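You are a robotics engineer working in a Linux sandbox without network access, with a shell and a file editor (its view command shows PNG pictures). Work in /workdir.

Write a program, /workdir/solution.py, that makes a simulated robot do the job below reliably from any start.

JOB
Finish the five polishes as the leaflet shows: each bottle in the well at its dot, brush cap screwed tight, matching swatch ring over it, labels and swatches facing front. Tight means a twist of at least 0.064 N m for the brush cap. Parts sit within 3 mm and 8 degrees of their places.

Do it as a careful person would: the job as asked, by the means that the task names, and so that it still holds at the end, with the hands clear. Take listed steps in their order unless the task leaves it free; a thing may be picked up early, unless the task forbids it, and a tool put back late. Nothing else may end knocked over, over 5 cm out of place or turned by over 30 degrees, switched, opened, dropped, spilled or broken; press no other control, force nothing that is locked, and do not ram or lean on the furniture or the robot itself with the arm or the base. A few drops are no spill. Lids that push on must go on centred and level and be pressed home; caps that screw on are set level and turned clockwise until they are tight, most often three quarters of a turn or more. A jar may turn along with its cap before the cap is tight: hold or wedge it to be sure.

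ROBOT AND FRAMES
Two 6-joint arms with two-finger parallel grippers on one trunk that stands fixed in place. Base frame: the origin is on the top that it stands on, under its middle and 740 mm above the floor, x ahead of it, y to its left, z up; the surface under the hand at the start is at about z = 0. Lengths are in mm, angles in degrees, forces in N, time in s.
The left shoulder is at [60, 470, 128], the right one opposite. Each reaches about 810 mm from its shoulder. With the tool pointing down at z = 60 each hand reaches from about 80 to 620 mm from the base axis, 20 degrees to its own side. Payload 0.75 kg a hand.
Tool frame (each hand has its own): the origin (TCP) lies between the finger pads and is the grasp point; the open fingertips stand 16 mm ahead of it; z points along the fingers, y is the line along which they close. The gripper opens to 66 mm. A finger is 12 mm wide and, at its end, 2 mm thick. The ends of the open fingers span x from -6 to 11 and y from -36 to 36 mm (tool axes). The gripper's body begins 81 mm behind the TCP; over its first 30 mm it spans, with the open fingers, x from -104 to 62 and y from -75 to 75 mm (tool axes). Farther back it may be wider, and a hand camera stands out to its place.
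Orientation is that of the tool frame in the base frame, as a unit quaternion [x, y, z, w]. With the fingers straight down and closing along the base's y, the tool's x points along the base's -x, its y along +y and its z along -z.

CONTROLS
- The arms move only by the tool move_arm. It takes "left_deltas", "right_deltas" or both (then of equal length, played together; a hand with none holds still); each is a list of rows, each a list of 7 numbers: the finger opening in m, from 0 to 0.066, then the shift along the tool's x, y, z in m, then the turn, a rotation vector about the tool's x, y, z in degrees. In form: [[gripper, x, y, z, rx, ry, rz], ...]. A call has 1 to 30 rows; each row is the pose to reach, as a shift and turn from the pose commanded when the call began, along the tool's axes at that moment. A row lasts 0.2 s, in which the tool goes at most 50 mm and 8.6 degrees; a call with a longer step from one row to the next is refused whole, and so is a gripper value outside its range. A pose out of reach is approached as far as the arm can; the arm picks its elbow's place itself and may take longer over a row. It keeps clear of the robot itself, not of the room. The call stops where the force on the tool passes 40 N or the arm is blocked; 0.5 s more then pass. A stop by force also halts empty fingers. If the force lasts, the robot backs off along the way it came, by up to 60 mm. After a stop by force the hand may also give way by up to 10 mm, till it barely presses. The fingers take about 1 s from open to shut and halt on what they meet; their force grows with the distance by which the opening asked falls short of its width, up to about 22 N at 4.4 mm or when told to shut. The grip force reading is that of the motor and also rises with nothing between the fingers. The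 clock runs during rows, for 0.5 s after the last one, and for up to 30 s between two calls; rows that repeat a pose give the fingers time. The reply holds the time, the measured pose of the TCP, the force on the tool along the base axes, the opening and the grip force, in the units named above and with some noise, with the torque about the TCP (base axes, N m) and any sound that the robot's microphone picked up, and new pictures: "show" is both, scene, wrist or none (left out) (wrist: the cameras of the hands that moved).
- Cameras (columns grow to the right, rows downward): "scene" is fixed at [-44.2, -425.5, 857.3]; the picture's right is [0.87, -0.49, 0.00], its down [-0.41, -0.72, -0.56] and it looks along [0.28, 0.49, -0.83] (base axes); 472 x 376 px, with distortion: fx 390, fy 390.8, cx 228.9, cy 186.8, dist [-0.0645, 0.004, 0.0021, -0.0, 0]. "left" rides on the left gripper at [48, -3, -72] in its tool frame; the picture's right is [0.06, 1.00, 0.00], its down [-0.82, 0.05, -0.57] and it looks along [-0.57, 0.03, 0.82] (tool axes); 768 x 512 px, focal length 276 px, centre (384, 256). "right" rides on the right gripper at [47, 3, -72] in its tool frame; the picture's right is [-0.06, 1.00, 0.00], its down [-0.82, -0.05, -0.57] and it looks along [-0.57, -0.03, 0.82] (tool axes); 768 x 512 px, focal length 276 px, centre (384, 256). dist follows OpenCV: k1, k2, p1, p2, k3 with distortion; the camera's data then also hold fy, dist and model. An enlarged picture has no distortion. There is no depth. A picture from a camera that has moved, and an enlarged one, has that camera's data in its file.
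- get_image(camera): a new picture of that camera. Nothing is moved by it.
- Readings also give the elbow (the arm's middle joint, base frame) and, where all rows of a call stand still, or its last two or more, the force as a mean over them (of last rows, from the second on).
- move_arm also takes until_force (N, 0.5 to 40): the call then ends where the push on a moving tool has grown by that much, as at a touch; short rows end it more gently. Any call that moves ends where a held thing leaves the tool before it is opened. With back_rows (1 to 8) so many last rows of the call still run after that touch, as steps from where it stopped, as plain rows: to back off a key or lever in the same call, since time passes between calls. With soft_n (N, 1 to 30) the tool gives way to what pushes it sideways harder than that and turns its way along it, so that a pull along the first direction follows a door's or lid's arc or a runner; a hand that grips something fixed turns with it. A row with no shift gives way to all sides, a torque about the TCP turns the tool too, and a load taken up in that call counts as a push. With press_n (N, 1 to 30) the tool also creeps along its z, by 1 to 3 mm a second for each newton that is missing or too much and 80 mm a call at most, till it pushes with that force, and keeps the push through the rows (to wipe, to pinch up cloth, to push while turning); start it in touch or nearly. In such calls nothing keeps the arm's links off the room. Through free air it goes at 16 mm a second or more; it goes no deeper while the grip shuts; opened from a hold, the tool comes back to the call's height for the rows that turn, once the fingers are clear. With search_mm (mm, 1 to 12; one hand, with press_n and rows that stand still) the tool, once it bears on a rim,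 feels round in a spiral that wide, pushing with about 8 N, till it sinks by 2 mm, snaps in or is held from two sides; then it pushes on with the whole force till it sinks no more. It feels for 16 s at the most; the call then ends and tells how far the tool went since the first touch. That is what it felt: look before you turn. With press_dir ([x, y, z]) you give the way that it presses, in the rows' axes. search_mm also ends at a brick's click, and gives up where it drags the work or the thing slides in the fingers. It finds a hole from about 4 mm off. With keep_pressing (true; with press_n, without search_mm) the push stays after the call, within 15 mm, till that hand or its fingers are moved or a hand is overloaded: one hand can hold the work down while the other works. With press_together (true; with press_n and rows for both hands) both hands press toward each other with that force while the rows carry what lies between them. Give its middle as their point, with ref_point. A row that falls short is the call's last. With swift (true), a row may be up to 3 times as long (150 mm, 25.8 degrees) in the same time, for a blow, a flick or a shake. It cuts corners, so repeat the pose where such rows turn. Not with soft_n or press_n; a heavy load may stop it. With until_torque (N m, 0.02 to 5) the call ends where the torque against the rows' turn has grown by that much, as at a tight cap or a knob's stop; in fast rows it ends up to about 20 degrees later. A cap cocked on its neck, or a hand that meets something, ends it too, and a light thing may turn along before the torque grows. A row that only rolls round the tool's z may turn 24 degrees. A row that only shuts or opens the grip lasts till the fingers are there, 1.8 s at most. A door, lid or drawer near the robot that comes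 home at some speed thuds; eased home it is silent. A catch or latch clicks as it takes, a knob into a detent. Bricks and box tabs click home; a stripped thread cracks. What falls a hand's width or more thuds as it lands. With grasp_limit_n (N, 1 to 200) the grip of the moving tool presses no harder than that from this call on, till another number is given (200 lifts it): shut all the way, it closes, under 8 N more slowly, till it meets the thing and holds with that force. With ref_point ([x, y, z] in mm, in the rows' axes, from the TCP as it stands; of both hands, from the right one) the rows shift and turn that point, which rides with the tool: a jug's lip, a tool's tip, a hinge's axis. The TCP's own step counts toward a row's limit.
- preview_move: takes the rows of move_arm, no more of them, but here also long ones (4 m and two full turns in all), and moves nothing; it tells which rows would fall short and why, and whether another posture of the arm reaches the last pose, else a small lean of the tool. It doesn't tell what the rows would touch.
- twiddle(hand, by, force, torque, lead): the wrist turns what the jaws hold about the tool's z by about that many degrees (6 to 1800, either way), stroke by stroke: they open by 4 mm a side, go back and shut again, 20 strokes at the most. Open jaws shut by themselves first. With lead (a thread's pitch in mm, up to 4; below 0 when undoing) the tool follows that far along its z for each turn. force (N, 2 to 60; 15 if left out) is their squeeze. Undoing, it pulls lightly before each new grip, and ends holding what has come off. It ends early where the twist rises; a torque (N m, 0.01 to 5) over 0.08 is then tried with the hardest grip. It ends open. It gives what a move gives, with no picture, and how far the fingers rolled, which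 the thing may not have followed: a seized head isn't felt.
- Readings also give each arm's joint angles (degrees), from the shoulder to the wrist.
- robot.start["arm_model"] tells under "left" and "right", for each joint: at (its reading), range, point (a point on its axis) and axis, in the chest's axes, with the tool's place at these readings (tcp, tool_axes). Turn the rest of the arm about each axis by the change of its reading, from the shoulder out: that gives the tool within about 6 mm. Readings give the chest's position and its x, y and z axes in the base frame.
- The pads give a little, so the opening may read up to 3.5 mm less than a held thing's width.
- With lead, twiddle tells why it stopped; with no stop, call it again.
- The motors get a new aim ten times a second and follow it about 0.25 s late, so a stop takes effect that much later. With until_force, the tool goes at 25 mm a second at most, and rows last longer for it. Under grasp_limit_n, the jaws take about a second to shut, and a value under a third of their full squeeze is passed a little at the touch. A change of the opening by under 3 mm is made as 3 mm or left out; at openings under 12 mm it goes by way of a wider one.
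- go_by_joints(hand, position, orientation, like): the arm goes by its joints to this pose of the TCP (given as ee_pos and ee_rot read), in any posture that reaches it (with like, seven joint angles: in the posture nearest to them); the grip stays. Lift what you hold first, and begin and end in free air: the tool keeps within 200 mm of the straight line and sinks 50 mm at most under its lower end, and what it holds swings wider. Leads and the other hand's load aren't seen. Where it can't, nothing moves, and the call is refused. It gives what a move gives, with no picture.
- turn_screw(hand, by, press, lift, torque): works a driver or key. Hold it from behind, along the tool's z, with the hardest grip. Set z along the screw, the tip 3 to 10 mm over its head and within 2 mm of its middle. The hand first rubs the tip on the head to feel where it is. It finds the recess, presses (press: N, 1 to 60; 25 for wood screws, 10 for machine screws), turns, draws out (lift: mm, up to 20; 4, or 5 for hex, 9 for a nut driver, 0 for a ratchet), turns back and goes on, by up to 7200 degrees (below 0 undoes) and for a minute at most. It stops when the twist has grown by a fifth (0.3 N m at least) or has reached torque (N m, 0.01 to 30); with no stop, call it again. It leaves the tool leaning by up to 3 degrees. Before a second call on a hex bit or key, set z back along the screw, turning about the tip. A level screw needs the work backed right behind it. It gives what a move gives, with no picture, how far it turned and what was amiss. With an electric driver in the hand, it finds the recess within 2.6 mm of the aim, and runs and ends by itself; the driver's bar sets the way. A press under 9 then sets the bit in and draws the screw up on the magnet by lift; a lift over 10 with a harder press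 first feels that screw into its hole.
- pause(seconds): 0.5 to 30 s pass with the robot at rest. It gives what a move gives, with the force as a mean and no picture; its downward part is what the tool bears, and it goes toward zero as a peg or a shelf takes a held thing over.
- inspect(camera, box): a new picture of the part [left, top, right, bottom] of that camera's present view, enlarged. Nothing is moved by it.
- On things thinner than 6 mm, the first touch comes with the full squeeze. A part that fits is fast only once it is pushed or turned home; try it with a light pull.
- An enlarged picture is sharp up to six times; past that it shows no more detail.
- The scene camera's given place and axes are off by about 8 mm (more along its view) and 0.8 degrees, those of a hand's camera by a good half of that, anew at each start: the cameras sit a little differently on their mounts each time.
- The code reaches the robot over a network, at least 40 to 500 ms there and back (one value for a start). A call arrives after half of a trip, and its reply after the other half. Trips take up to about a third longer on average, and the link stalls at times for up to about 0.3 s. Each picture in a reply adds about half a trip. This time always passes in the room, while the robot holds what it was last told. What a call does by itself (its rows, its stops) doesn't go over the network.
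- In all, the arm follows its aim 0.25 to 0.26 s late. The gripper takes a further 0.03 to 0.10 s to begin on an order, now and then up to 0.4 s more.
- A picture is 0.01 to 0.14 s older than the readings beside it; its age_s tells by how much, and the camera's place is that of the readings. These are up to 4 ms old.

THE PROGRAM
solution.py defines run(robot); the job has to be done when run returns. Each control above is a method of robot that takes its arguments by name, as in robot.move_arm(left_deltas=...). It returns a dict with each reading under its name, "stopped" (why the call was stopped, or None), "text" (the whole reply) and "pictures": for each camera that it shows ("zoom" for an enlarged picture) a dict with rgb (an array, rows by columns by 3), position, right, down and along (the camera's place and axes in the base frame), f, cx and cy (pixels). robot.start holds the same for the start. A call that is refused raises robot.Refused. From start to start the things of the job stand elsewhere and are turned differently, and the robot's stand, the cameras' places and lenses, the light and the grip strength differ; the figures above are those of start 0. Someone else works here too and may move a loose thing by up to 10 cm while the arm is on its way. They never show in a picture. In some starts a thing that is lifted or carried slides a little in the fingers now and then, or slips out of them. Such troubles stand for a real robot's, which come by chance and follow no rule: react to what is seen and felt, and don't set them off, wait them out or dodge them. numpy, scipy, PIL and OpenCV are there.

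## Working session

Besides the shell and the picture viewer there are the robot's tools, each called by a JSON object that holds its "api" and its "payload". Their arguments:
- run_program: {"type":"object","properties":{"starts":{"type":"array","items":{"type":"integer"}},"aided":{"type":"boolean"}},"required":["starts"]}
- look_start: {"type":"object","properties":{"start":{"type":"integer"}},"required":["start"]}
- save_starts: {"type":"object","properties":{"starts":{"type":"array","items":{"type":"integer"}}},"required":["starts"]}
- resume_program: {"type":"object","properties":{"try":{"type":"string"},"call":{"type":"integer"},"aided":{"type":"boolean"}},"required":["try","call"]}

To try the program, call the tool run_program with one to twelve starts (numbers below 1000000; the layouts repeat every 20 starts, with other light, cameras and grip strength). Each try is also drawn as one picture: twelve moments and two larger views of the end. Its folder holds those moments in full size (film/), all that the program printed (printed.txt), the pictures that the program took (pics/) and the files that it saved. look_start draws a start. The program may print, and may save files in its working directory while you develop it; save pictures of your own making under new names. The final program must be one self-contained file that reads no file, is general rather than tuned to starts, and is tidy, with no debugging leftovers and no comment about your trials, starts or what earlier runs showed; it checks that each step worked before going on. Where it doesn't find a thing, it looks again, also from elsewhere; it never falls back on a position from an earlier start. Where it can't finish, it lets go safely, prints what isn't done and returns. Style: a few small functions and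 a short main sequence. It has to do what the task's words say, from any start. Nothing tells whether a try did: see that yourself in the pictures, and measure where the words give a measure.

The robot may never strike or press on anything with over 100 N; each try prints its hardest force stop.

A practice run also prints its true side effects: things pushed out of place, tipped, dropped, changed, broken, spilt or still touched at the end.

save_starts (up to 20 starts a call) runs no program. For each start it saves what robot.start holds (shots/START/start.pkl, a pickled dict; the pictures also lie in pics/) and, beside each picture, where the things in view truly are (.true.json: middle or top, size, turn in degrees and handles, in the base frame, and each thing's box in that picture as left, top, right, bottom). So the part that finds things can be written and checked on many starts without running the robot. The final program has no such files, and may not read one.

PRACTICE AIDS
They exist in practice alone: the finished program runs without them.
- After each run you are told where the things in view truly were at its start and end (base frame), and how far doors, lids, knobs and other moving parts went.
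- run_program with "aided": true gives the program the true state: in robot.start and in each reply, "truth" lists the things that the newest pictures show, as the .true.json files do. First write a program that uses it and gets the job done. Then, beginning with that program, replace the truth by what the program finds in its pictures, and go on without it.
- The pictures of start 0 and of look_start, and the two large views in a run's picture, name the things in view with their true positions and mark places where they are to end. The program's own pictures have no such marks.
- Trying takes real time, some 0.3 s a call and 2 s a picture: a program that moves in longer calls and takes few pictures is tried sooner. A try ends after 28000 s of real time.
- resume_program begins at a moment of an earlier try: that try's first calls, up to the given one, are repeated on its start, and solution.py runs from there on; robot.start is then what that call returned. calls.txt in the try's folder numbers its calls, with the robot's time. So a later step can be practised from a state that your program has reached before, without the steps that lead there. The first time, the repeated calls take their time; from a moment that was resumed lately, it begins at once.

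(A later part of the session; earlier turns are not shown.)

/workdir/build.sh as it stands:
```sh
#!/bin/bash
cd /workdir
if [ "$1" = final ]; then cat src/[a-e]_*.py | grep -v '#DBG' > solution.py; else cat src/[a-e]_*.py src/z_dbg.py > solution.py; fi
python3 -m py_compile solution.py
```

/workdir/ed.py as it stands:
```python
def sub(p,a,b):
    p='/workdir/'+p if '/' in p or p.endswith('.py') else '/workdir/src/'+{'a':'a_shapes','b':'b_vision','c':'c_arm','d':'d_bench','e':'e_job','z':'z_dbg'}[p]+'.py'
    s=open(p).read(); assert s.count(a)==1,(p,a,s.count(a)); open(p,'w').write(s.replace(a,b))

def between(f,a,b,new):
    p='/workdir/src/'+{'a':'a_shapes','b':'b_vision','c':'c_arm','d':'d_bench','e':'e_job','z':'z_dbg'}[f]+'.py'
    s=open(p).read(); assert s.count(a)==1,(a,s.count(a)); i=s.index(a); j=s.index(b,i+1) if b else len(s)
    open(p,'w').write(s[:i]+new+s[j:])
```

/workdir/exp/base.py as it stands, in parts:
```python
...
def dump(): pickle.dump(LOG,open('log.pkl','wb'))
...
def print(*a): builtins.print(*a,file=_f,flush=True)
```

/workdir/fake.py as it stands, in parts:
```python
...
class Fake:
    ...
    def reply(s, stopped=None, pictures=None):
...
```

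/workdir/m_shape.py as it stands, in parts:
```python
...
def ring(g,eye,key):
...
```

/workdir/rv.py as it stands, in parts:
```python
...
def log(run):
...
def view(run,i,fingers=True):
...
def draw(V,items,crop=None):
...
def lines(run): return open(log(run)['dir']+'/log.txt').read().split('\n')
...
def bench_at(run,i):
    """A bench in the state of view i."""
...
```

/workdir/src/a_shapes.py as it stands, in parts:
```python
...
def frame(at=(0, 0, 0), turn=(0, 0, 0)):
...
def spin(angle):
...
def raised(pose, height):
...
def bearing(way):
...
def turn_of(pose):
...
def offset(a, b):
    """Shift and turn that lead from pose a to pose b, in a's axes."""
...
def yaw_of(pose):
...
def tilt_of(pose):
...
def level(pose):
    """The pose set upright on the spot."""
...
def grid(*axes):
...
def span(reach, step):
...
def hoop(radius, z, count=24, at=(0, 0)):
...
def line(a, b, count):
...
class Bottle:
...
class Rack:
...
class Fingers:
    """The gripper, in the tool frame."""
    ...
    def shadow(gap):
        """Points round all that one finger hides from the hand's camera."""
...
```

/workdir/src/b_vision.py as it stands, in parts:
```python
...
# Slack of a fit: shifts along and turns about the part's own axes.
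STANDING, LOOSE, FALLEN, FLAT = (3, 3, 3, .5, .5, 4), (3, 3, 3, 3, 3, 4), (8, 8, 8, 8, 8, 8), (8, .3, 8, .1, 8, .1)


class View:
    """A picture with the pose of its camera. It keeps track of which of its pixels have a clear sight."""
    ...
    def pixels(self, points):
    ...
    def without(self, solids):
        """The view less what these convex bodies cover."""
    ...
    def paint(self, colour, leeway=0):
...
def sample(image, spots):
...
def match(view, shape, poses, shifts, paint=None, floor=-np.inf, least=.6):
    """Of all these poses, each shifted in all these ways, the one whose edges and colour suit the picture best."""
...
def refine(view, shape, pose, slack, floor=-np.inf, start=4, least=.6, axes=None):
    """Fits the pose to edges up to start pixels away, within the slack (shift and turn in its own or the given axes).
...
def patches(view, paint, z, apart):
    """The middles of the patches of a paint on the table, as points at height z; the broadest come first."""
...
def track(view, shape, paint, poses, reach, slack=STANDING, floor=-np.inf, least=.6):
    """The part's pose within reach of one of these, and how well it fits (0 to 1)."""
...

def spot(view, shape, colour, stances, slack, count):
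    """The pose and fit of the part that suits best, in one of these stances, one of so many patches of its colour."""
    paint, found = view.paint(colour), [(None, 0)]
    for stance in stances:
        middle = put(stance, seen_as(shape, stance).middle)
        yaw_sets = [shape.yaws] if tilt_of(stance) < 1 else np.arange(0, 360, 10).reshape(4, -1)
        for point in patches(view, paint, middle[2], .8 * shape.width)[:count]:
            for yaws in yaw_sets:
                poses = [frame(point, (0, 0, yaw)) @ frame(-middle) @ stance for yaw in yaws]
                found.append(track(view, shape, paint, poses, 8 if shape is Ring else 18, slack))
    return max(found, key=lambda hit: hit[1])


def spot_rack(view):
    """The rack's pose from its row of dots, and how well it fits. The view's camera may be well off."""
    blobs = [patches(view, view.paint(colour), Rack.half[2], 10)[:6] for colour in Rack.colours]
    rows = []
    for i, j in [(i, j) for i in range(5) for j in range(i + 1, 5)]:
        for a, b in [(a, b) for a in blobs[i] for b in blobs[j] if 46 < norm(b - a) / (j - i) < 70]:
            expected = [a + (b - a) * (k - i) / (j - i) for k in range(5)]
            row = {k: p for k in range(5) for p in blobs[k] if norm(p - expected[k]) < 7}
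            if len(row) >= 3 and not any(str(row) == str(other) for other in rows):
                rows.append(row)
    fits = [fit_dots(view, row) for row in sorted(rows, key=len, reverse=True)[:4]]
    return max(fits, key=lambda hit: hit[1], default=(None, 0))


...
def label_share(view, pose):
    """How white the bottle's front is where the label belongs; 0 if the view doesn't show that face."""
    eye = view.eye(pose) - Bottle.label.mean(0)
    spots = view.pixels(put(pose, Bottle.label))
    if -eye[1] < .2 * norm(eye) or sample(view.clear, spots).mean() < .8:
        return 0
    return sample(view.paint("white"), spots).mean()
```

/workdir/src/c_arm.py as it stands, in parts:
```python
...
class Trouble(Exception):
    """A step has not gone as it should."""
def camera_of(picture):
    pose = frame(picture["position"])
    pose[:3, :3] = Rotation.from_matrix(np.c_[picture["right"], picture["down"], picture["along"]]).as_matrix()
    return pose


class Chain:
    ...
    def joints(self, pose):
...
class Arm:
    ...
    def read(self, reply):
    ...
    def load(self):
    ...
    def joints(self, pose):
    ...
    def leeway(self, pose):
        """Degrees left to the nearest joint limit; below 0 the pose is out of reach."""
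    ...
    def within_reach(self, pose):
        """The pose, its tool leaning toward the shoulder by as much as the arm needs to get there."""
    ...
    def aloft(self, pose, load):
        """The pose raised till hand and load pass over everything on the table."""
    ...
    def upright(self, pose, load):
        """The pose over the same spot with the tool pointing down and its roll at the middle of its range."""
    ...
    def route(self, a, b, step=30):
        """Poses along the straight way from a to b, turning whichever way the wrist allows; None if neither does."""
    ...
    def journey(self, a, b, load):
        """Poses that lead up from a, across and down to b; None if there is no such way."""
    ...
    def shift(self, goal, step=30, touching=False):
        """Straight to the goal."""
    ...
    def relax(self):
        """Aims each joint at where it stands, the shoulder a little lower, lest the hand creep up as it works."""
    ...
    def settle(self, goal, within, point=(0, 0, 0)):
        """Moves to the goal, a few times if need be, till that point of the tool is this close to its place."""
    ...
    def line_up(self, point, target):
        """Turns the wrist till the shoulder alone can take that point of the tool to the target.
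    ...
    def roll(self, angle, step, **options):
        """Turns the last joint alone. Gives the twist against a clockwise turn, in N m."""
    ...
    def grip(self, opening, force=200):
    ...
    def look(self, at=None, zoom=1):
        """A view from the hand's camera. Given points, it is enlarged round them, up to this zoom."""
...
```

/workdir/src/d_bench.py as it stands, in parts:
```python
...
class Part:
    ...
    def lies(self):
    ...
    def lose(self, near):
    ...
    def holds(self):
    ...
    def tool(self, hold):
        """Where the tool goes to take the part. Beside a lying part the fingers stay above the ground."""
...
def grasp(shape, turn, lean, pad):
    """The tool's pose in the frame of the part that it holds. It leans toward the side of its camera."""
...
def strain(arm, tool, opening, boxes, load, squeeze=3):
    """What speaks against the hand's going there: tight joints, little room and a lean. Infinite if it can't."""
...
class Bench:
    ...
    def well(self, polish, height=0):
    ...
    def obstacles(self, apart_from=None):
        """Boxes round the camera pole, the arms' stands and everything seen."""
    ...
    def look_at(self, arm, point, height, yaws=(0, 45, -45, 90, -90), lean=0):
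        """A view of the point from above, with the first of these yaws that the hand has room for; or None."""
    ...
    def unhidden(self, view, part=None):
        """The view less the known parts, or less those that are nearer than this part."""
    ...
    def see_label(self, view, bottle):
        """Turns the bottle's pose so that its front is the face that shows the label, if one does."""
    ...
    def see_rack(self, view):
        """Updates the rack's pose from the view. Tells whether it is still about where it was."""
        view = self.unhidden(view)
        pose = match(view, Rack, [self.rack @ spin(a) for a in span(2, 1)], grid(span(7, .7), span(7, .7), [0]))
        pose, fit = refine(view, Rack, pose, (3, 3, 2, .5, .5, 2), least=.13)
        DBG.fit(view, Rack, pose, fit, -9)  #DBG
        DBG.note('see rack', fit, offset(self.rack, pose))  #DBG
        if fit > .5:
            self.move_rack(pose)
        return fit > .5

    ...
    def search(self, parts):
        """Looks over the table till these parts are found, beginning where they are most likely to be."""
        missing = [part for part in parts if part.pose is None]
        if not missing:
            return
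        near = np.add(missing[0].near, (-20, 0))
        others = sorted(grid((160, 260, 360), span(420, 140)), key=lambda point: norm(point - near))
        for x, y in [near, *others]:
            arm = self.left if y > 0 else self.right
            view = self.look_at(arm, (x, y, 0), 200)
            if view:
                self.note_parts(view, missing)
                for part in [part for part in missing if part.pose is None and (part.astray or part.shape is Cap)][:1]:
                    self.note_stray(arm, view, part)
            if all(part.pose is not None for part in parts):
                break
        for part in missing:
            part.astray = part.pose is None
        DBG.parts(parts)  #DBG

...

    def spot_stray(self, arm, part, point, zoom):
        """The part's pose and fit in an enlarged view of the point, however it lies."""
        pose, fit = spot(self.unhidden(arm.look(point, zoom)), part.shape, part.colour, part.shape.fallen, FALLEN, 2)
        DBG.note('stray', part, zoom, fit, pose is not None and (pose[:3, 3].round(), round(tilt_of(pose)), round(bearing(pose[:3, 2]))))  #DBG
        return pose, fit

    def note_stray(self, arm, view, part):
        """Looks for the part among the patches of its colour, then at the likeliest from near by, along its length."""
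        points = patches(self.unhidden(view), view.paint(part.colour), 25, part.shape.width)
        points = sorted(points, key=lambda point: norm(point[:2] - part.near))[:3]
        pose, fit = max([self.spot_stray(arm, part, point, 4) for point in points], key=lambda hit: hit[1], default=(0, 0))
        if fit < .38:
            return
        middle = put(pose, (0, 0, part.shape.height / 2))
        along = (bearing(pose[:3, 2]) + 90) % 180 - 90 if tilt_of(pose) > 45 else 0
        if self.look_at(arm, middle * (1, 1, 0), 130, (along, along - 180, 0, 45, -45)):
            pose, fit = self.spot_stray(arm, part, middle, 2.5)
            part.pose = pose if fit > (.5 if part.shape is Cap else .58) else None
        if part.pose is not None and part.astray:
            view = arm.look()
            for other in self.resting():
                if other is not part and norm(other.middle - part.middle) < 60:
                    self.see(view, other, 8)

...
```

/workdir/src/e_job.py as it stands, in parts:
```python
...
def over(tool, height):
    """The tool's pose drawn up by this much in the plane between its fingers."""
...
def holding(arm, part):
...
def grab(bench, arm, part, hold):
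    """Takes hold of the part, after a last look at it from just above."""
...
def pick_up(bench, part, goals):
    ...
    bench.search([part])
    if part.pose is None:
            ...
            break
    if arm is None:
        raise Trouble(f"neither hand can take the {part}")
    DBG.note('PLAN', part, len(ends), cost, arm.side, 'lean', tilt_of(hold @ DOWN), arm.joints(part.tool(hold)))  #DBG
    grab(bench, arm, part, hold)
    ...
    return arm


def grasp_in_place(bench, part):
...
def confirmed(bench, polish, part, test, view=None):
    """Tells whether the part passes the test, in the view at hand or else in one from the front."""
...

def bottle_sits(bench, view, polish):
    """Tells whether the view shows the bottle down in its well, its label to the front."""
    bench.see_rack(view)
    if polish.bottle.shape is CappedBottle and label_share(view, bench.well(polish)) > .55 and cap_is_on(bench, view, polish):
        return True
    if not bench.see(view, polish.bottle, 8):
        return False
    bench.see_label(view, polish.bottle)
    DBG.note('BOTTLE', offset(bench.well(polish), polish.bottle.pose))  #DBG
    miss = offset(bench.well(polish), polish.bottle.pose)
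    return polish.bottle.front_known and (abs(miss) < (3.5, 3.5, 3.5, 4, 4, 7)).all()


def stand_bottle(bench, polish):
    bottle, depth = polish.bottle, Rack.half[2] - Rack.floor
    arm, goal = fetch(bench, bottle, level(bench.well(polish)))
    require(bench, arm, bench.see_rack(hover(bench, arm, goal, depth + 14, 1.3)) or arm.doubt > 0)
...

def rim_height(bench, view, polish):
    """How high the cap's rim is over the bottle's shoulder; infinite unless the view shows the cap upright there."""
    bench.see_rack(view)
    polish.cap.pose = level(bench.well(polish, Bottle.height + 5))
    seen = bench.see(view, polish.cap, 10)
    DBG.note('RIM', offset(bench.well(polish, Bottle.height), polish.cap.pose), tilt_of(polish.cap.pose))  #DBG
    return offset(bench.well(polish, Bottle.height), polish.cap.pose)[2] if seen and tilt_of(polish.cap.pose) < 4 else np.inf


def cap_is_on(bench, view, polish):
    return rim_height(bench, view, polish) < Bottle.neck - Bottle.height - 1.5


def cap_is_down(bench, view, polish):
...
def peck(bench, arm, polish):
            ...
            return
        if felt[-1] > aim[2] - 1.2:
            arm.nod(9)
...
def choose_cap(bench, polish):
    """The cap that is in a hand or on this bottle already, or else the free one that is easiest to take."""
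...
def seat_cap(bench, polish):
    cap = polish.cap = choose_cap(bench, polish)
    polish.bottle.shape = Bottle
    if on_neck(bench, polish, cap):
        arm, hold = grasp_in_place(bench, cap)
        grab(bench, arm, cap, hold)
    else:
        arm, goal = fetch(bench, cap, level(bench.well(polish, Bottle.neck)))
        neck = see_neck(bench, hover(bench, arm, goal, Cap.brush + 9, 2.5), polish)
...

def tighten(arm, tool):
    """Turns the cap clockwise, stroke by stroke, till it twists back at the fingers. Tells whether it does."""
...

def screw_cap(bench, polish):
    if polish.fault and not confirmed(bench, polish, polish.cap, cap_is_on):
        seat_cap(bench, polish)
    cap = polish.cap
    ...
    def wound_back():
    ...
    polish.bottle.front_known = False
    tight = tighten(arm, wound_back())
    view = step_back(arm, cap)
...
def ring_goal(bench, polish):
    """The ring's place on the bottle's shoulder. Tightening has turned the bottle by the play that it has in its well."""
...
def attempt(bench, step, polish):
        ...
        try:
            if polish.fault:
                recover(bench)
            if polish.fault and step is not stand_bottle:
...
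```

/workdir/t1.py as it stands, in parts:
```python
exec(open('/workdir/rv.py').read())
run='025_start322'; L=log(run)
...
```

```bash
cd /workdir && ./build.sh; cat > /tmp/s2.py <<'E'
exec(open('/workdir/rv.py').read())
import json
v=log('029_start398')['views'][208]; mount=inv(v['tool'])@v['camera']
P=sorted(glob.glob('/workdir/runs/030_start398/pics/*.png')); ims=[]
for p in P:
    j=json.load(open(p[:-4]+'.json'))
    if j['position'][2]>400 or 'zoom' not in p: continue
    V=View({'rgb':cv2.imread(p)[...,::-1].copy(),**{k:j[k] for k in('f','cx','cy')}},DOWN@mount,2.5)
    V=V.without(put(DOWN,Fingers.shadow(17.2)*(1,s,1)) for s in (1,-1))
    e=DOWN@inv(grasp(Cap,0,0,(0,0,6)))
    pose=match(V,Cap,[e@frame(turn=(a,b,0)) for a in span(4,4) for b in span(4,4)],grid(span(6,.6),span(1.2,.6),span(6,.6)),least=.2)
    pose,fit=refine(V,Cap,pose,LOOSE,start=3,least=.2)
    print(os.path.basename(p),round(fit,2),'rim',put(inv(DOWN)@pose,(0,0,0)),'top',put(inv(DOWN)@pose,(0,0,34)))
E
python3 /tmp/s2.py
```

```text
907_zoom.png 0.9 rim [ 0.19  0.55 27.09] top [ 0.14  0.3  -6.91]
910_zoom.png 1.0 rim [ 0.29  0.6  26.87] top [ 0.3   0.25 -7.13]
913_zoom.png 1.0 rim [ 0.29  0.58 26.84] top [ 0.33  0.25 -7.16]
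916_zoom.png 0.98 rim [ 0.34  0.54 26.92] top [ 0.24  0.25 -7.08]
919_zoom.png 0.97 rim [ 0.28  0.53 26.98] top [ 0.16  0.25 -7.01]
922_zoom.png 0.9 rim [ 0.51  0.57 27.1 ] top [ 0.34  0.31 -6.9 ]
925_zoom.png 0.88 rim [-0.2   0.4  27.13] top [-0.67  0.33 -6.87]
928_zoom.png 0.82 rim [-0.25  0.32 26.9 ] top [-0.5   0.54 -7.1 ]
```

```bash
cd /workdir && cat > /tmp/s3.py <<'E'
exec(open('/workdir/rv.py').read())
ims=[]
for run,i,k in (('029_start402',119,2),('029_start398',207,3),('029_start398',104,4),('029_start407',133,2),('029_start402',81,1),('029_start398',211,2),('029_start402',123,1),('029_start407',118,3)):
    b,arm=bench_at(run,i); V,v=view(run,i); b.see_rack(V); w=b.well(b.polishes[k])
    X,Z=np.meshgrid(np.arange(-20,20,.125),np.arange(45,5,-.125))
    P=put(w,np.dstack([X,-15+0*X,Z]))
    im=sample(V.rgb,V.pixels(P))[...,::-1].copy()
    for x in (-15,-10,0,10,15): cv2.line(im,(int((x+20)*8),0),(int((x+20)*8),320),(0,255,0),1)
    for z in (12,20,30,36): cv2.line(im,(0,int((45-z)*8)),(320,int((45-z)*8)),(0,255,0),1)
    ims.append(im); print(V.eye(w))
cv2.imwrite('/tmp/a.png',np.vstack([np.hstack(ims[:4]),np.hstack(ims[4:])]))
E
python3 /tmp/s3.py
```

```text
[  1.34 -74.27 196.7 ]
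[  4.86 -69.37 189.8 ]
[  1.17 -64.33 183.  ]
[ 13.56 -65.37 197.85]
[  1.74 -74.84 196.61]
[  4.77 -68.57 190.27]
[  1.32 -74.27 196.56]
[  6.71 -73.08 197.6 ]
```

View /tmp/a.png

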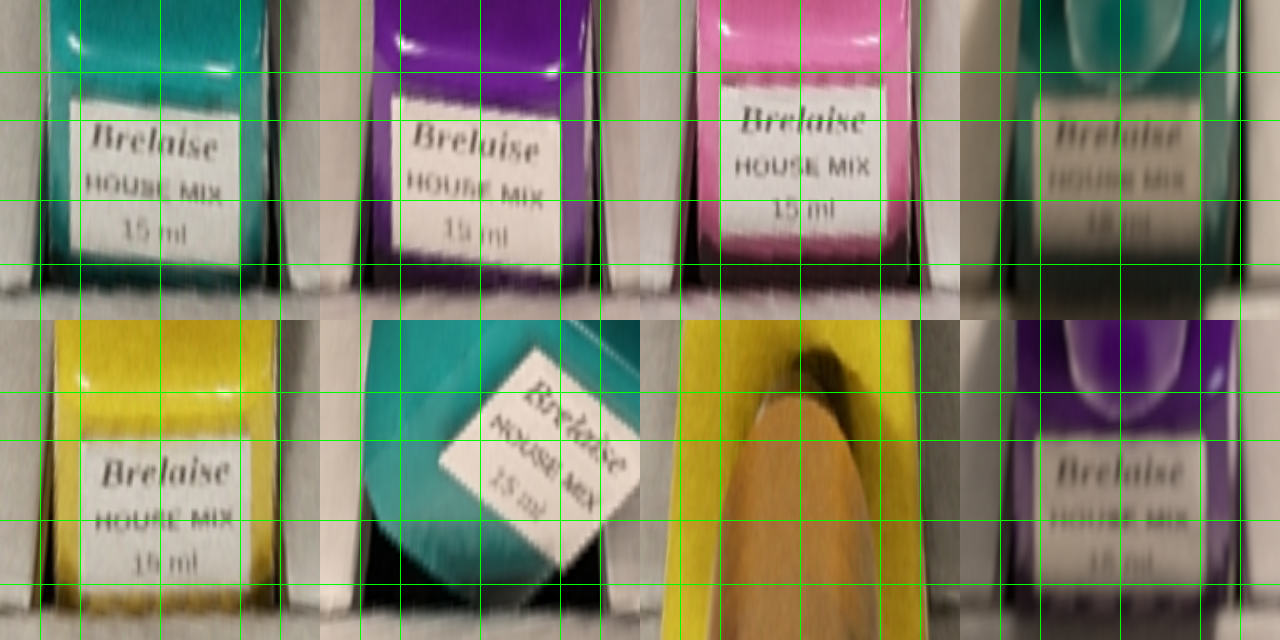

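```bash
cd /workdir && grep calibrated runs/029_start407/log.txt | cut -c1-200; cat > /tmp/s4.py <<'E'
exec(open('/workdir/rv.py').read())
run='029_start407'
b,arm=bench_at(run,123); v=log(run)['views'][123]; print(v['side'],v['q'])
for l in lines(run):
    if 'calibrated' in l:
        a=getattr(b,l.split()[4]); g=[np.array(x.split(),float) for x in re.findall(r'\[(.*?)\]',l)]; a.errors=g[0]; a.stand=frame(g[2][:3],g[2][3:])
arm.q=v['q']
p=b.polishes[2]; p.ring.pose=ring_goal(b,p)@spin(6)
a,hold=grasp_in_place(b,p.ring); print(a.side,tilt_of(hold@DOWN))
goal=a.within_reach(over(p.ring.pose@hold,44)); print('goal',a.joints(goal),'now',a.q)
load=a.load; A=a.pose
start,end=(a.within_reach(a.aloft(x,load)) for x in (A,goal))
for via in ([], [start], [end], [start, end]):
    stops=[A,start,*(a.upright(x,load) for x in via),end,goal]
    print([ (a.joints(q).round(), a.route(p_,q) is not None) for p_,q in zip(stops,stops[1:])])
E
python3 /tmp/s4.py
```

```text
  21 c13 v4 calibrated right 5 [ 0.05  0.39 -0.17 -2.23 -2.43 -2.18] [-3.96  6.51  2.23] [ 0.01 -0.    2.36  0.04  0.25 -0.  ] [414.88   0.22] 84.25
  42 c24 v9 calibrated left 5 [ 0.07 -0.16 -0.85 -1.86  1.97 -0.67] [-4.34 -3.61 -4.81] [22.35  7.8   5.9   0.68  1.14 -0.32] [392.61  -5.41] 84.57
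left [-53.97  62.3   17.55   2.69  91.76 132.51]
left 10.000000000000012
goal [-58.62  55.49  34.78  10.95  82.26 -57.3 ] now [-53.97  62.3   17.55   2.69  91.76 132.51]
[(array([-54.,  62.,  18.,   3.,  92., 133.]), True), (array([-59.,  55.,  34.,  11.,  83., -57.]), True), (array([-59.,  55.,  35.,  11.,  82., -57.]), True)]
[(array([-54.,  62.,  18.,   3.,  92., 133.]), True), (array([-54.,  63.,  17.,   3.,  92.,  -2.]), False), (array([-59.,  55.,  34.,  11.,  83., -57.]), True), (array([-59.,  55.,  35.,  11.,  82., -57.]), True)]
[(array([-54.,  62.,  18.,   3.,  92., 133.]), True), (array([-56.,  64.,  17.,   2.,  96.,  -2.]), False), (array([-59.,  55.,  34.,  11.,  83., -57.]), True), (array([-59.,  55.,  35.,  11.,  82., -57.]), True)]
[(array([-54.,  62.,  18.,   3.,  92., 133.]), True), (array([-54.,  63.,  17.,   3.,  92.,  -2.]), False), (array([-56.,  64.,  17.,   2.,  96.,  -2.]), True), (array([-59.,  55.,  34.,  11.,  83., -57.]), True), (array([-59.,  55.,  35.,  11.,  82., -57.]), True)]
```

```bash
cd /workdir && cat > /tmp/s5.py <<'E'
exec(open('/workdir/rv.py').read())
b,arm=bench_at('029_start407',123); a=b.left; rng=np.random.default_rng(1)
def rnd():
    while True:
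        p=frame((rng.uniform(130,480),rng.uniform(-120,450),rng.uniform(20,200)),(0,0,rng.uniform(-180,180)))@DOWN@frame(turn=(0,-rng.choice([0,0,0,10,20,20,35,50]),0))
        if a.leeway(p)>=0 and a.leeway(a.aloft(p,a.load))>=0 and (a.joints(p)[2]<45 or rng.random()<.25): return p
pairs=[(rnd(),rnd()) for _ in range(600)]
t=time.time(); bad=[(p,q) for p,q in pairs if a.journey(p,q,a.load) is None]; print(len(bad),time.time()-t)
for p,q in bad[:8]: print(a.joints(p).round(),round(tilt_of(p@DOWN)),a.joints(q).round(),round(tilt_of(q@DOWN)))
print(sum(max(tilt_of(p@DOWN),tilt_of(q@DOWN))<25 for p,q in bad))
E
python3 /tmp/s5.py; python3 - <<'E'
from ed import sub, between
between('c','''    def upright(self''','''    def route(self''','''    def upright(self, pose, load):
        """The pose with the tool pointing down and its roll at the middle of its range, drawn in if it is far out."""
        outward = (pose[:3, 3] - self.chain.shoulder) * (1, 1, 0)
        spot = pose[:3, 3] - outward * max(0, 1 - 450 / norm(outward))
        return self.within_reach(self.aloft(frame(spot, (0, 0, bearing(outward))) @ DOWN, load))

''')
E
python3 /tmp/s5.py
```

```text
0 2.094764471054077
0
0 2.1011054515838623
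0
```

```bash
cd /workdir && cat > /tmp/s5.py <<'E'
exec(open('/workdir/rv.py').read())
b,arm=bench_at('029_start407',123); a=b.left; rng=np.random.default_rng(1)
def rnd(lim):
    while True:
        p=frame((rng.uniform(130,520),rng.uniform(-120,450),rng.uniform(20,200)),(0,0,rng.uniform(-180,180)))@DOWN@frame(turn=(0,-rng.choice([0,0,0,10,20,20,35,50]),0))
        if a.leeway(p)>=0 and a.leeway(a.aloft(p,a.load))>=0 and a.joints(p)[2]<lim: return p
pairs=[(rnd(22),rnd(rng.choice([22,40,40,150])))[::rng.choice([1,-1])] for _ in range(400)]
def old(self, pose, load):
    outward = bearing(pose[:3, 3] - self.chain.shoulder)
    return self.within_reach(self.aloft(frame(pose[:3, 3], (0, 0, outward)) @ DOWN, load))
for f in (Arm.upright,old):
    Arm.upright=f
    t=time.time(); bad=[(p,q) for p,q in pairs if a.journey(p,q,a.load) is None]; print(len(bad),time.time()-t)
    for p,q in bad[:6]: print(a.joints(p).round(),round(tilt_of(p@DOWN)),a.joints(q).round(),round(tilt_of(q@DOWN)))
    print(sum(max(tilt_of(p@DOWN),tilt_of(q@DOWN))<25 for p,q in bad))
E
python3 /tmp/s5.py
```

```text
0 1.3744523525238037
0
0 1.4100747108459473
0
```

```bash
cd /workdir && cat >> /tmp/s4.py <<'E'
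def old(self, pose, load):
    outward = bearing(pose[:3, 3] - self.chain.shoulder)
    return self.within_reach(self.aloft(frame(pose[:3, 3], (0, 0, outward)) @ DOWN, load))
for f in (Arm.upright,old):
    Arm.upright=f
    print([int(a.journey(A,a.within_reach(over(p.ring.pose@h,44)),load) is not None) for h in p.ring.holds() if strain(a,p.ring.pose@h,39,b.obstacles(p.ring),load)<99])
print(tilt_of(A@DOWN))
turn=end@inv(start); print(yaw_of(turn))
for yaw in (yaw_of(turn),yaw_of(turn)-np.copysign(360,yaw_of(turn))):
    lean=turn_of(spin(-yaw)@turn)
    print(np.array([a.joints(frame(start[:3,3]+t*(end-start)[:3,3],(0,0,t*yaw))@frame(turn=t*lean)@frame(-start[:3,3])@start)[[2,5]] for t in np.linspace(0,1,11)]).T.round())
E
python3 /tmp/s4.py | tail -8; cat > /tmp/s6.py <<'E'
exec(open('/tmp/s5.py').read().split('pairs=')[0])
print([round(tilt_of(rnd(22)@DOWN)) for _ in range(30)])
E
python3 /tmp/s6.py
```

```text
[1, 1, 1, 1, 1, 1, 1, 1, 1, 1, 1, 1]
[1, 1, 1, 0, 0, 0, 1, 1, 1, 1, 1, 1]
6.214228156772705
-175.81196489395654
[[  18.   12.    1.    1.    1.    1.    1.    1.    1.   23.   34.]
 [ 133.  150.  168. -175. -158. -141. -123. -106.  -89.  -73.  -57.]]
[[ 18.  14.  10.  10.  14.  20.  25.  30.  33.  35.  34.]
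 [133. 114.  95.  77.  58.  39.  21.   2. -18. -38. -57.]]
[0, 0, 10, 0, 0, 20, 20, 20, 20, 20, 0, 10, 0, 10, 0, 0, 20, 20, 10, 0, 0, 20, 0, 20, 0, 0, 0, 0, 0, 35]
```

```bash
cd /workdir && sed -i 's/        if a.leeway(p)>=0 and a.leeway/        q=a.within_reach(p); p=q if norm(offset(p,q)[3:])<14 else p\n        if a.leeway(p)>=0 and a.leeway/' /tmp/s5.py && python3 /tmp/s5.py
```

```text
0 1.626236915588379
0
37 2.4506449699401855
[-59.  60.  16.  -0. 100. 146.] 4 [-63.  61.  18.   0.  96. -83.] 5
[-62.  58.  18.  -0. 100. 145.] 4 [-55.  54.  28. -20.  96.  83.] 20
[ -47.   59.   18.    0.   97. -106.] 5 [-57.  58.  16.   0.  99.   2.] 7
[-78.  61.  16.  -0.  98.  22.] 5 [-69.  61.  18.  -0.  97. 145.] 4
[-36.  69.  15. -51.  86.  86.] 52 [ -69.   57.   18.    0.   97. -108.] 8
[ -54.   63.   16.    0.   91. -131.] 9 [-56.  59.  17.   1.  89.  -5.] 16
28
```

```bash
cd /workdir && python3 - <<'E'
from ed import sub, between
# label
sub('a','''    label = grid((-8, -4, 0, 4, 8), [-15.2], (17, 20, 23, 26, 29, 31))
''','')
sub('a','''class Cap:
''','''class Label(Bottle):
    """From the front it shows whatever the bottle wears."""
    painted, middle = grid(span(8, 4), [-15.2], (17, 20, 23, 26, 29, 31)), (0, -15, 24)
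    border = [(-10.5, -15, 12.5), (10.5, -15, 12.5), (10.5, -15, 31.5), (-10.5, -15, 31.5)]

    @staticmethod
    def edges(eye):
        return np.vstack([line(Label.border[i - 1], Label.border[i], 12) for i in range(4)])


class Cap:
''')
sub('b','''    eye = view.eye(pose) - Bottle.label.mean(0)
    spots = view.pixels(put(pose, Bottle.label))''','''    eye = view.eye(pose) - Label.middle
    spots = view.pixels(put(pose, Label.painted))''')
E
cat > /tmp/lab.py <<'E'
exec(open('/workdir/rv.py').read())
R=[]
for d in sorted(glob.glob('/workdir/runs/02[89]_start*')):
    run=os.path.basename(d); L=log(run); col=None; done=set()
    for l in lines(run):
        w=l.split()
        if ' ===== ' in l: step,col=w[4],w[5]
        if col and 'see rack' in l:
            i=int(w[2][1:]); v=L['views'][i]
            if i in done or v['zoom']!=2.5 or v['held'] is not None or L['views'][i-1]['zoom']!=1: continue
            done.add(i); b,arm=bench_at(run,i); V,_=view(run,i); b.see_rack(V); well=b.well(b.polishes[Rack.colours.index(col)])
            pose,fit=track(V,Label,V.paint('white'),[well@spin(a) for a in (-2,2,-6)],3,(1,1,.5,1,1,3))
            R.append((run,i,step,col,fit,offset(well,pose),V.eye(well),label_share(V,well)))
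pickle.dump(R,open('/tmp/lab.pkl','wb'))
A=np.array([np.r_[r[4],r[5]] for r in R]); print(len(R)); print(np.percentile(A[A[:,0]>.6],[0,1,5,50,95,99,100],axis=0))
for r in R:
    if r[4]<.7 or (abs(r[5])>(2.5,2.5,2,3,3,6)).any(): print(*r[:4],round(r[4],2),r[5],r[6].round(),round(r[7],2))
E
time python3 /tmp/lab.py
```

```text
278
[[ 0.67 -0.95 -1.49 -0.38 -1.66 -0.49 -5.71]
 [ 0.73 -0.71 -1.21 -0.33 -1.21 -0.39 -4.77]
 [ 0.88 -0.59 -0.64  0.15 -0.54 -0.26 -3.3 ]
 [ 1.   -0.08 -0.07  0.35 -0.05  0.03 -2.09]
 [ 1.    0.48  0.67  0.43  0.36  0.26  0.33]
 [ 1.    0.8   0.9   0.46  0.64  0.32  2.63]
 [ 1.    1.02  1.04  0.47  1.82  0.35  5.13]]
028_start381 167 hang_ring pink 0.0 [ 1.79 -1.63  0.01  0.    0.   -2.  ] [-114.  -67.  187.] 0
029_start398 171 seat_cap pink 0.34 [ 3.15 -1.91  0.07 -0.97  0.7  -0.04] [  1. -65. 183.] 0.29
029_start398 174 seat_cap pink 0.25 [ 3.1  -1.83  0.11  0.05  0.76  0.45] [  1. -67. 182.] 0.28
029_start398 176 seat_cap pink 0.24 [ 2.85 -2.3   0.09 -0.44 -0.01  2.89] [ -0. -64. 188.] 0.27
029_start398 211 screw_cap teal 0.26 [-2.8   1.31 -0.    1.02 -1.04 -3.21] [  5. -69. 190.] 0.54
029_start402 76 seat_cap yellow 0.67 [-0.53 -0.25 -0.19 -0.39  0.19  4.41] [  2. -73. 198.] 1.0
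029_start402 123 screw_cap yellow 0.0 [ 1.72  0.8  -0.   -0.37 -0.21 -9.06] [  1. -74. 197.] 0.0
029_start402 136 screw_cap yellow 0.0 [ 0.83  0.89  0.05 -0.19  0.34 -3.58] [  2. -75. 197.] 0.0
029_start402 170 screw_cap yellow 0.0 [-0.26  0.56  0.1  -1.09 -0.14 -5.86] [  2. -73. 197.] 0.0
029_start402 172 screw_cap yellow 0.0 [-0.57  1.03  0.08 -0.29 -0.49 -0.22] [  1. -73. 198.] 0.0
029_start403 21 stand_bottle pink 0.46 [ 2.49  0.25 -0.05 -0.92  0.11  4.35] [ -1. -76. 189.] 0.54
029_start407 371 hang_ring red 0.01 [ 1.99 -2.11 -0.    0.08 -0.03  0.87] [127. -66. 199.] 0
real	0m40.291s
user	0m40.727s
sys	0m1.932s
```

```bash
cd /workdir && python3 - <<'E'
from ed import sub, between
between('e','''def bottle_sits(''','''def stand_bottle(''','''def bottle_sits(bench, view, polish):
    """Tells whether the view shows the bottle down in its well, its label to the front."""
    bench.see_rack(view)
    bottle, well = polish.bottle, bench.well(polish)
    pose, fit = spot_label(view, well) if bottle.shape is CappedBottle else (None, 0)
    if fit > .55:
        bottle.pose, bottle.front_known = pose, True
    elif bench.see(view, bottle, 8):
        bench.see_label(view, bottle)
    else:
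        return False
    DBG.note('BOTTLE', fit, offset(well, bottle.pose))  #DBG
    return bottle.front_known and (abs(offset(well, bottle.pose)) < (3.5, 3.5, 3.5, 4, 4, 7)).all()


''')
sub('b','''    return sample(view.paint("white"), spots).mean()
''','''    return sample(view.paint("white"), spots).mean()


def spot_label(view, well):
    """The pose of the bottle in this well by its label alone, and how well that fits."""
    pose, fit = track(view, Label, view.paint("white"), [well @ spin(turn) for turn in span(4, 4)], 3, SEATED)
    return pose, min(fit, label_share(view, pose))
''')
sub('b','''STANDING, LOOSE, FALLEN, FLAT = (3, 3, 3, .5, .5, 4), (3, 3, 3, 3, 3, 4), (8, 8, 8, 8, 8, 8), (8, .3, 8, .1, 8, .1)
''','''STANDING, SEATED, LOOSE = (3, 3, 3, .5, .5, 4), (1, 1, .5, 1, 1, 3), (3, 3, 3, 3, 3, 4)
FALLEN, FLAT = (8, 8, 8, 8, 8, 8), (8, .3, 8, .1, 8, .1)
''')
between('e','''def rim_height(''','''def cap_is_on(''','''def rim_height(bench, view, polish):
    """How high the cap's rim is over the bottle's shoulder; infinite unless the view shows the cap upright there."""
    bench.see_rack(view)
    cap, shoulder = polish.cap, level(bench.well(polish, Bottle.height))
    cap.pose = raised(shoulder, 5)
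    cocked = [shoulder @ frame((0, 0, 8), lean) for lean in hoop(10, 0, 12)[:, :3]]
    seen = bench.see(view, cap, 7, cocked)
    DBG.note('RIM', offset(shoulder, cap.pose), tilt_of(cap.pose))  #DBG
    x, y, height = offset(shoulder, cap.pose)[:3]
    return height if seen and np.hypot(x, y) < 4.5 and tilt_of(cap.pose) < 4.5 else np.inf


''')
E
cat > /tmp/rim2.py <<'E'
exec(open('/workdir/rv.py').read())
R=[]; last=[0]
class D2(_D):
    def note(s,*a):
        if a[0]=='see': last[0]=a[2]
DBG=D2()
for d in sorted(glob.glob('/workdir/runs/02[89]_start*'))[int(sys.argv[1])::2]:
    run=os.path.basename(d); L=log(run); col=None
    for l in lines(run):
        w=l.split()
        if ' ===== ' in l: step,col=w[4],w[5]
        if ' RIM ' in l and step!='hang_ring':
            i=int(w[2][1:]); b,arm=bench_at(run,i); V,_=view(run,i); p=b.polishes[Rack.colours.index(col)]
            p.cap=min(b.caps,key=lambda c: 40 if c.pose is None else norm((c.pose-b.well(p))[:2,3]))
            h=rim_height(b,V,p); o=offset(b.well(p,36),p.cap.pose)
            R.append((run,i,step,col,last[0],norm(o[:2]),o[2],tilt_of(p.cap.pose),float(w[-1]),h))
A=np.array([r[4:] for r in R]); print(len(R)); print(np.percentile(A[A[:,-1]<9.5],[0,1,5,50,95,99,100],axis=0))
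for r in R:
    if r[4]<.72 or r[-1]>8.5 or r[5]>2.5 or r[7]>2.8: print(*r[:4],np.array(r[4:]))
E
export OMP_NUM_THREADS=1; time (python3 /tmp/rim2.py 0 > /tmp/o0 & python3 /tmp/rim2.py 1 > /tmp/o1; wait); cat /tmp/o0 /tmp/o1
```

```text
183
[[ 0.66  0.01 -1.63  0.    0.01 -1.63]
 [ 0.78  0.04 -1.39  0.03  0.04 -1.39]
 [ 0.83  0.09 -0.83  0.08  0.08 -0.83]
 [ 0.93  0.46  0.23  0.4   0.4   0.23]
 [ 0.99  1.45  6.38  1.26  1.24  6.38]
 [ 1.    1.98  6.9   1.91  1.93  6.91]
 [ 1.    2.8   7.1   2.26  2.33  7.09]]
028_start374 133 screw_cap red [0.66 1.43 0.79 1.82 1.94 0.79]
028_start376 45 seat_cap pink [ 0.88  2.22  9.13 10.52  6.63   inf]
028_start376 47 seat_cap pink [ 0.94  1.36 10.03  9.2   3.71   inf]
029_start403 141 seat_cap pink [1.   2.8  4.09 0.37 0.38 4.1 ]
181
[[ 0.73  0.   -1.4   0.02  0.01 -1.41]
 [ 0.75  0.04 -1.23  0.05  0.04 -1.23]
 [ 0.82  0.12 -0.75  0.09  0.08 -0.76]
 [ 0.93  0.46  0.27  0.48  0.47  0.27]
 [ 0.98  1.35  6.45  1.35  1.35  6.45]
 [ 0.99  1.91  6.94  2.19  2.22  6.94]
 [ 1.    2.36  7.31  2.58  2.62  7.31]]
028_start371 101 screw_cap yellow [0.51 3.34 3.24 6.34 0.48  inf]
029_start398 93 seat_cap pink [0.95 0.13 9.69 8.56 8.56  inf]
029_start398 95 seat_cap pink [ 0.95  0.58 10.05  8.89  5.18   inf]
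029_start398 97 seat_cap pink [0.98 0.62 9.97 9.03 3.69  inf]
029_start398 100 seat_cap pink [0.92 1.11 9.87 8.57 5.06  inf]
029_start398 102 seat_cap pink [0.97 0.81 9.72 8.93 4.76  inf]
029_start398 104 seat_cap pink [0.95 0.68 9.75 8.99 3.91  inf]
029_start402 72 seat_cap yellow [ 0.98  2.44  9.18 12.48  5.44   inf]
029_start402 74 seat_cap yellow [ 0.9   2.85  9.28 12.72  6.98   inf]
029_start402 76 seat_cap yellow [ 0.94  2.93  9.29 12.65  3.03   inf]
029_start402 79 seat_cap yellow [ 0.97  2.74  9.5  11.35  5.71   inf]
029_start402 81 seat_cap yellow [ 0.91  3.19  9.37 11.77  2.82   inf]
029_start402 197 screw_cap red [ 0.5   9.42 10.17  9.71  2.74   inf]
real	0m33.383s
user	1m2.723s
sys	0m2.110s
```

```bash
cd /workdir && python3 - <<'E'
from ed import sub, between
sub('e','bench.see(view, cap, 7, cocked)','bench.see(view, cap, 7, [shoulder, *cocked])')
E
export OMP_NUM_THREADS=1; (python3 /tmp/rim2.py 0 > /tmp/o0 & python3 /tmp/rim2.py 1 > /tmp/o1; wait); cat /tmp/o0 /tmp/o1 | grep -v -E "398|376|402 (7|8)"
```

```text
183
[[ 0.67  0.06 -2.67  0.03  0.01 -2.68]
 [ 0.76  0.08 -1.95  0.06  0.04 -1.95]
 [ 0.84  0.11 -1.22  0.1   0.08 -1.22]
 [ 0.93  0.49 -0.05  0.4   0.4  -0.05]
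 [ 0.99  1.46  6.38  1.02  1.24  6.38]
 [ 1.    2.37  6.9   1.48  1.93  6.91]
 [ 1.    2.94  7.1   1.87  2.33  7.09]]
028_start374 133 screw_cap red [0.67 1.3  0.48 1.86 1.94 0.49]
029_start403 141 seat_cap pink [1.   2.85 4.07 0.38 0.38 4.07]
029_start407 84 screw_cap red [ 0.88  2.94 -0.78  1.87  0.69 -0.78]
181
[[ 0.73  0.07 -1.64  0.02  0.01 -1.64]
 [ 0.75  0.07 -1.45  0.06  0.04 -1.45]
 [ 0.83  0.12 -1.02  0.09  0.08 -1.02]
 [ 0.93  0.48 -0.05  0.44  0.47 -0.05]
 [ 0.98  1.24  6.44  1.14  1.37  6.45]
 [ 0.99  1.92  6.93  1.56  2.34  6.93]
 [ 1.    2.36  7.31  2.73  2.74  7.31]]
```

```bash
cd /workdir && python3 - <<'E'
from ed import sub, between
sub('e','if felt[-1] > aim[2] - 1.2:','if felt[-1] > aim[2] - 2:')
sub('e','''    cap = polish.cap = choose_cap(bench, polish)
''','''    if polish.bottle.shape is CappedBottle and confirmed(bench, polish, polish.cap, cap_is_on):
        return
    cap = polish.cap = choose_cap(bench, polish)
''')
sub('e','''        grab(bench, arm, cap, hold)
    else:''','''        grab(bench, arm, cap, hold)
        arm.shift(raised(level(cap.pose), 5) @ arm.hold, 3)
    else:''')
between('e','''def tighten(''','''def screw_cap(''','''def stroke(arm, cap):
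    """Grips the cap and turns it clockwise as far as the wrist goes. Tells whether it twists back hard by then."""
    arm.grip(0, force=20)
    gripped = arm.pose  #DBG
    if holding(arm, cap):
        arm.relax()
        arm.roll(280, 10, until_torque=.08)
    DBG.note('stroke', bool(arm.reply['stopped']), arm.reply[arm.side + '_torque'][2], arm.q[5], arm.gap, (arm.pose - gripped)[:3, 3])  #DBG
    if not holding(arm, cap):
        raise Trouble("the fingers have lost the cap")
    tight = bool(arm.reply["stopped"]) and any(arm.roll(9, 3) > .095 for _ in range(3))
    DBG.note('  then', tight, arm.reply[arm.side + '_torque'][2], arm.q[5], arm.gap, (arm.pose - gripped)[:3, 3])  #DBG
    arm.grip(Cap.width + 9)
    return tight


def tighten(arm, cap, tool):
    """Turns the cap stroke by stroke, each from this pose of the tool. Tells whether it has come tight."""
    for _ in range(4):
        arm.settle(tool, 2)
        arm.line_up((0, 0, 0), np.r_[tool[:2, 3], arm.pose[2, 3]])
        if stroke(arm, cap):
            return True
        arm.roll(arm.joints(tool)[5] - arm.q[5], 20)
    return False


''')
sub('e','''    if polish.fault and not confirmed(bench, polish, polish.cap, cap_is_on):
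''','''    if polish.fault:
''')
sub('e','tighten(arm, wound_back())','tighten(arm, cap, wound_back())')
sub('e','''    if arm is None:
        raise Trouble(f"neither hand can take the {part}")
    DBG.note('PLAN\'''','''    if arm is None:
        part.lose(part.middle)
        bench.search([part])
        raise Trouble(f"neither hand can take the {part}")
    DBG.note('PLAN\'''')
sub('d','''        near = np.add(missing[0].near, (-20, 0))
''','''        near = np.add(missing[0].near, (-20, 0)) + LUCK.uniform(-3, 3, 2) * self.left.doubt
''')
between('d','''    def spot_stray(''','''        if part.pose is not None and part.astray:''','''    def spot_stray(self, view, part, guess=None):
        """The part's pose and fit, however it lies. A guess from another view stands unless it is clearly beaten."""
        view = self.unhidden(view)
        pose, fit = spot(view, part.shape, part.colour, part.shape.fallen, FALLEN, 2)
        if guess is not None:
            again = track(view, part.shape, view.paint(part.colour), [guess], 6, FALLEN)
            pose, fit = again if again[1] > fit - .07 else (pose, fit)
        DBG.note('stray', part, view.zoom, fit, pose is not None and (pose[:3, 3].round(), round(tilt_of(pose)), round(bearing(pose[:3, 2]))))  #DBG
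        return pose, fit

    def note_stray(self, arm, view, part):
        """Looks for the part among the patches of its colour, then at the likeliest from near by, along its length."""
        points = patches(self.unhidden(view), view.paint(part.colour), 25, part.shape.width)
        points = sorted(points, key=lambda point: norm(point[:2] - part.near))[:3]
        pose, fit = max([self.spot_stray(arm.look(point, 4), part) for point in points], key=fit_of, default=(None, 0))
        if fit < .38:
            return
        middle = put(pose, (0, 0, part.shape.height / 2))
        along = (bearing(pose[:3, 2]) + 90) % 180 - 90 if tilt_of(pose) > 45 else 0
        if self.look_at(arm, middle * (1, 1, 0), 130, (along, along - 180, 0, 45, -45)):
            pose, fit = self.spot_stray(arm.look(middle, 2.5), part, pose)
            part.pose = pose if fit > (.5 if part.shape is Cap else .58) else None
''')
sub('b','''    return max(found, key=lambda hit: hit[1])
''','''    return max((hit for hit in found if put(hit[0], shape.corners)[:, 2].min() > -8), key=fit_of, default=(None, 0))
''')
sub('b','''    paint, found = view.paint(colour), [(None, 0)]''','''    paint, found = view.paint(colour), []''')
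sub('b','''    return max(fits, key=lambda hit: hit[1], default=(None, 0))''','''    return max(fits, key=fit_of, default=(None, 0))''')
sub('b','''def spot(view,''','''def fit_of(hit):
    return hit[1]


def spot(view,''')
E
./build.sh
cat > /tmp/s7.py <<'E'
exec(open('/workdir/rv.py').read())
# the tipped capped bottles: how well do the stances find them?
ims=[]
for run,k,views in (('029_start402',1,(125,128,133,141,151,157,163,177)),('029_start398',2,(213,214,215,217)),('029_start398',4,(164,165,168))):
    for i in views:
        b,arm=bench_at(run,i); V,v=view(run,i); p=b.bottles[k]; p.shape=CappedBottle; p.pose=None
        t=time.time(); pose,fit=b.spot_stray(V,p)
        if pose is None: continue
        print(run,i,v['zoom'],round(fit,2),pose[:3,3].round(),round(tilt_of(pose)),round(bearing(pose[:3,2])),round(time.time()-t,1))
        ims.append(cv2.resize(draw(b.unhidden(V),[(CappedBottle,pose)],(put(pose,(0,0,30)),60)),(320,320)))
ims+=[ims[0]*0]*(-len(ims)%4)
cv2.imwrite('/tmp/a.png',np.vstack([np.hstack(ims[i:i+4]) for i in range(0,len(ims),4)]))
E
python3 /tmp/s7.py
```

```text
029_start402 125 4.0 0.82 [367.  -8.  21.] 54 178 1.3
029_start402 128 2.5 0.55 [364.  13.  14.] 90 -91 1.7
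029_start402 133 2.5 0.59 [381.  -6.  21.] 85 -179 1.5
029_start402 141 2.5 0.57 [384.  -7.  14.] 88 -179 1.4
029_start402 151 2.5 0.58 [367.  -7.  14.] 42 -180 1.4
029_start402 157 2.5 0.56 [365.  -7.  18.] 40 -179 1.4
029_start402 163 2.5 0.56 [365.  -8.  19.] 40 178 1.5
029_start402 177 2.5 0.6 [365.  -7.  19.] 44 180 2.0
029_start398 213 4.0 0.78 [303.  66.  19.] 39 -100 1.4
029_start398 214 4.0 0.79 [303.  65.  20.] 38 -101 1.5
029_start398 215 4.0 0.78 [303.  66.  19.] 39 -100 1.3
029_start398 217 2.5 0.74 [303.  65.  18.] 39 -101 1.9
029_start398 164 4.0 0.58 [311. -59.  19.] 89 171 1.3
029_start398 165 4.0 0.61 [271. -54.  19.] 40 -8 1.3
029_start398 168 2.5 0.61 [304. -59.  25.] 92 172 2.0
```

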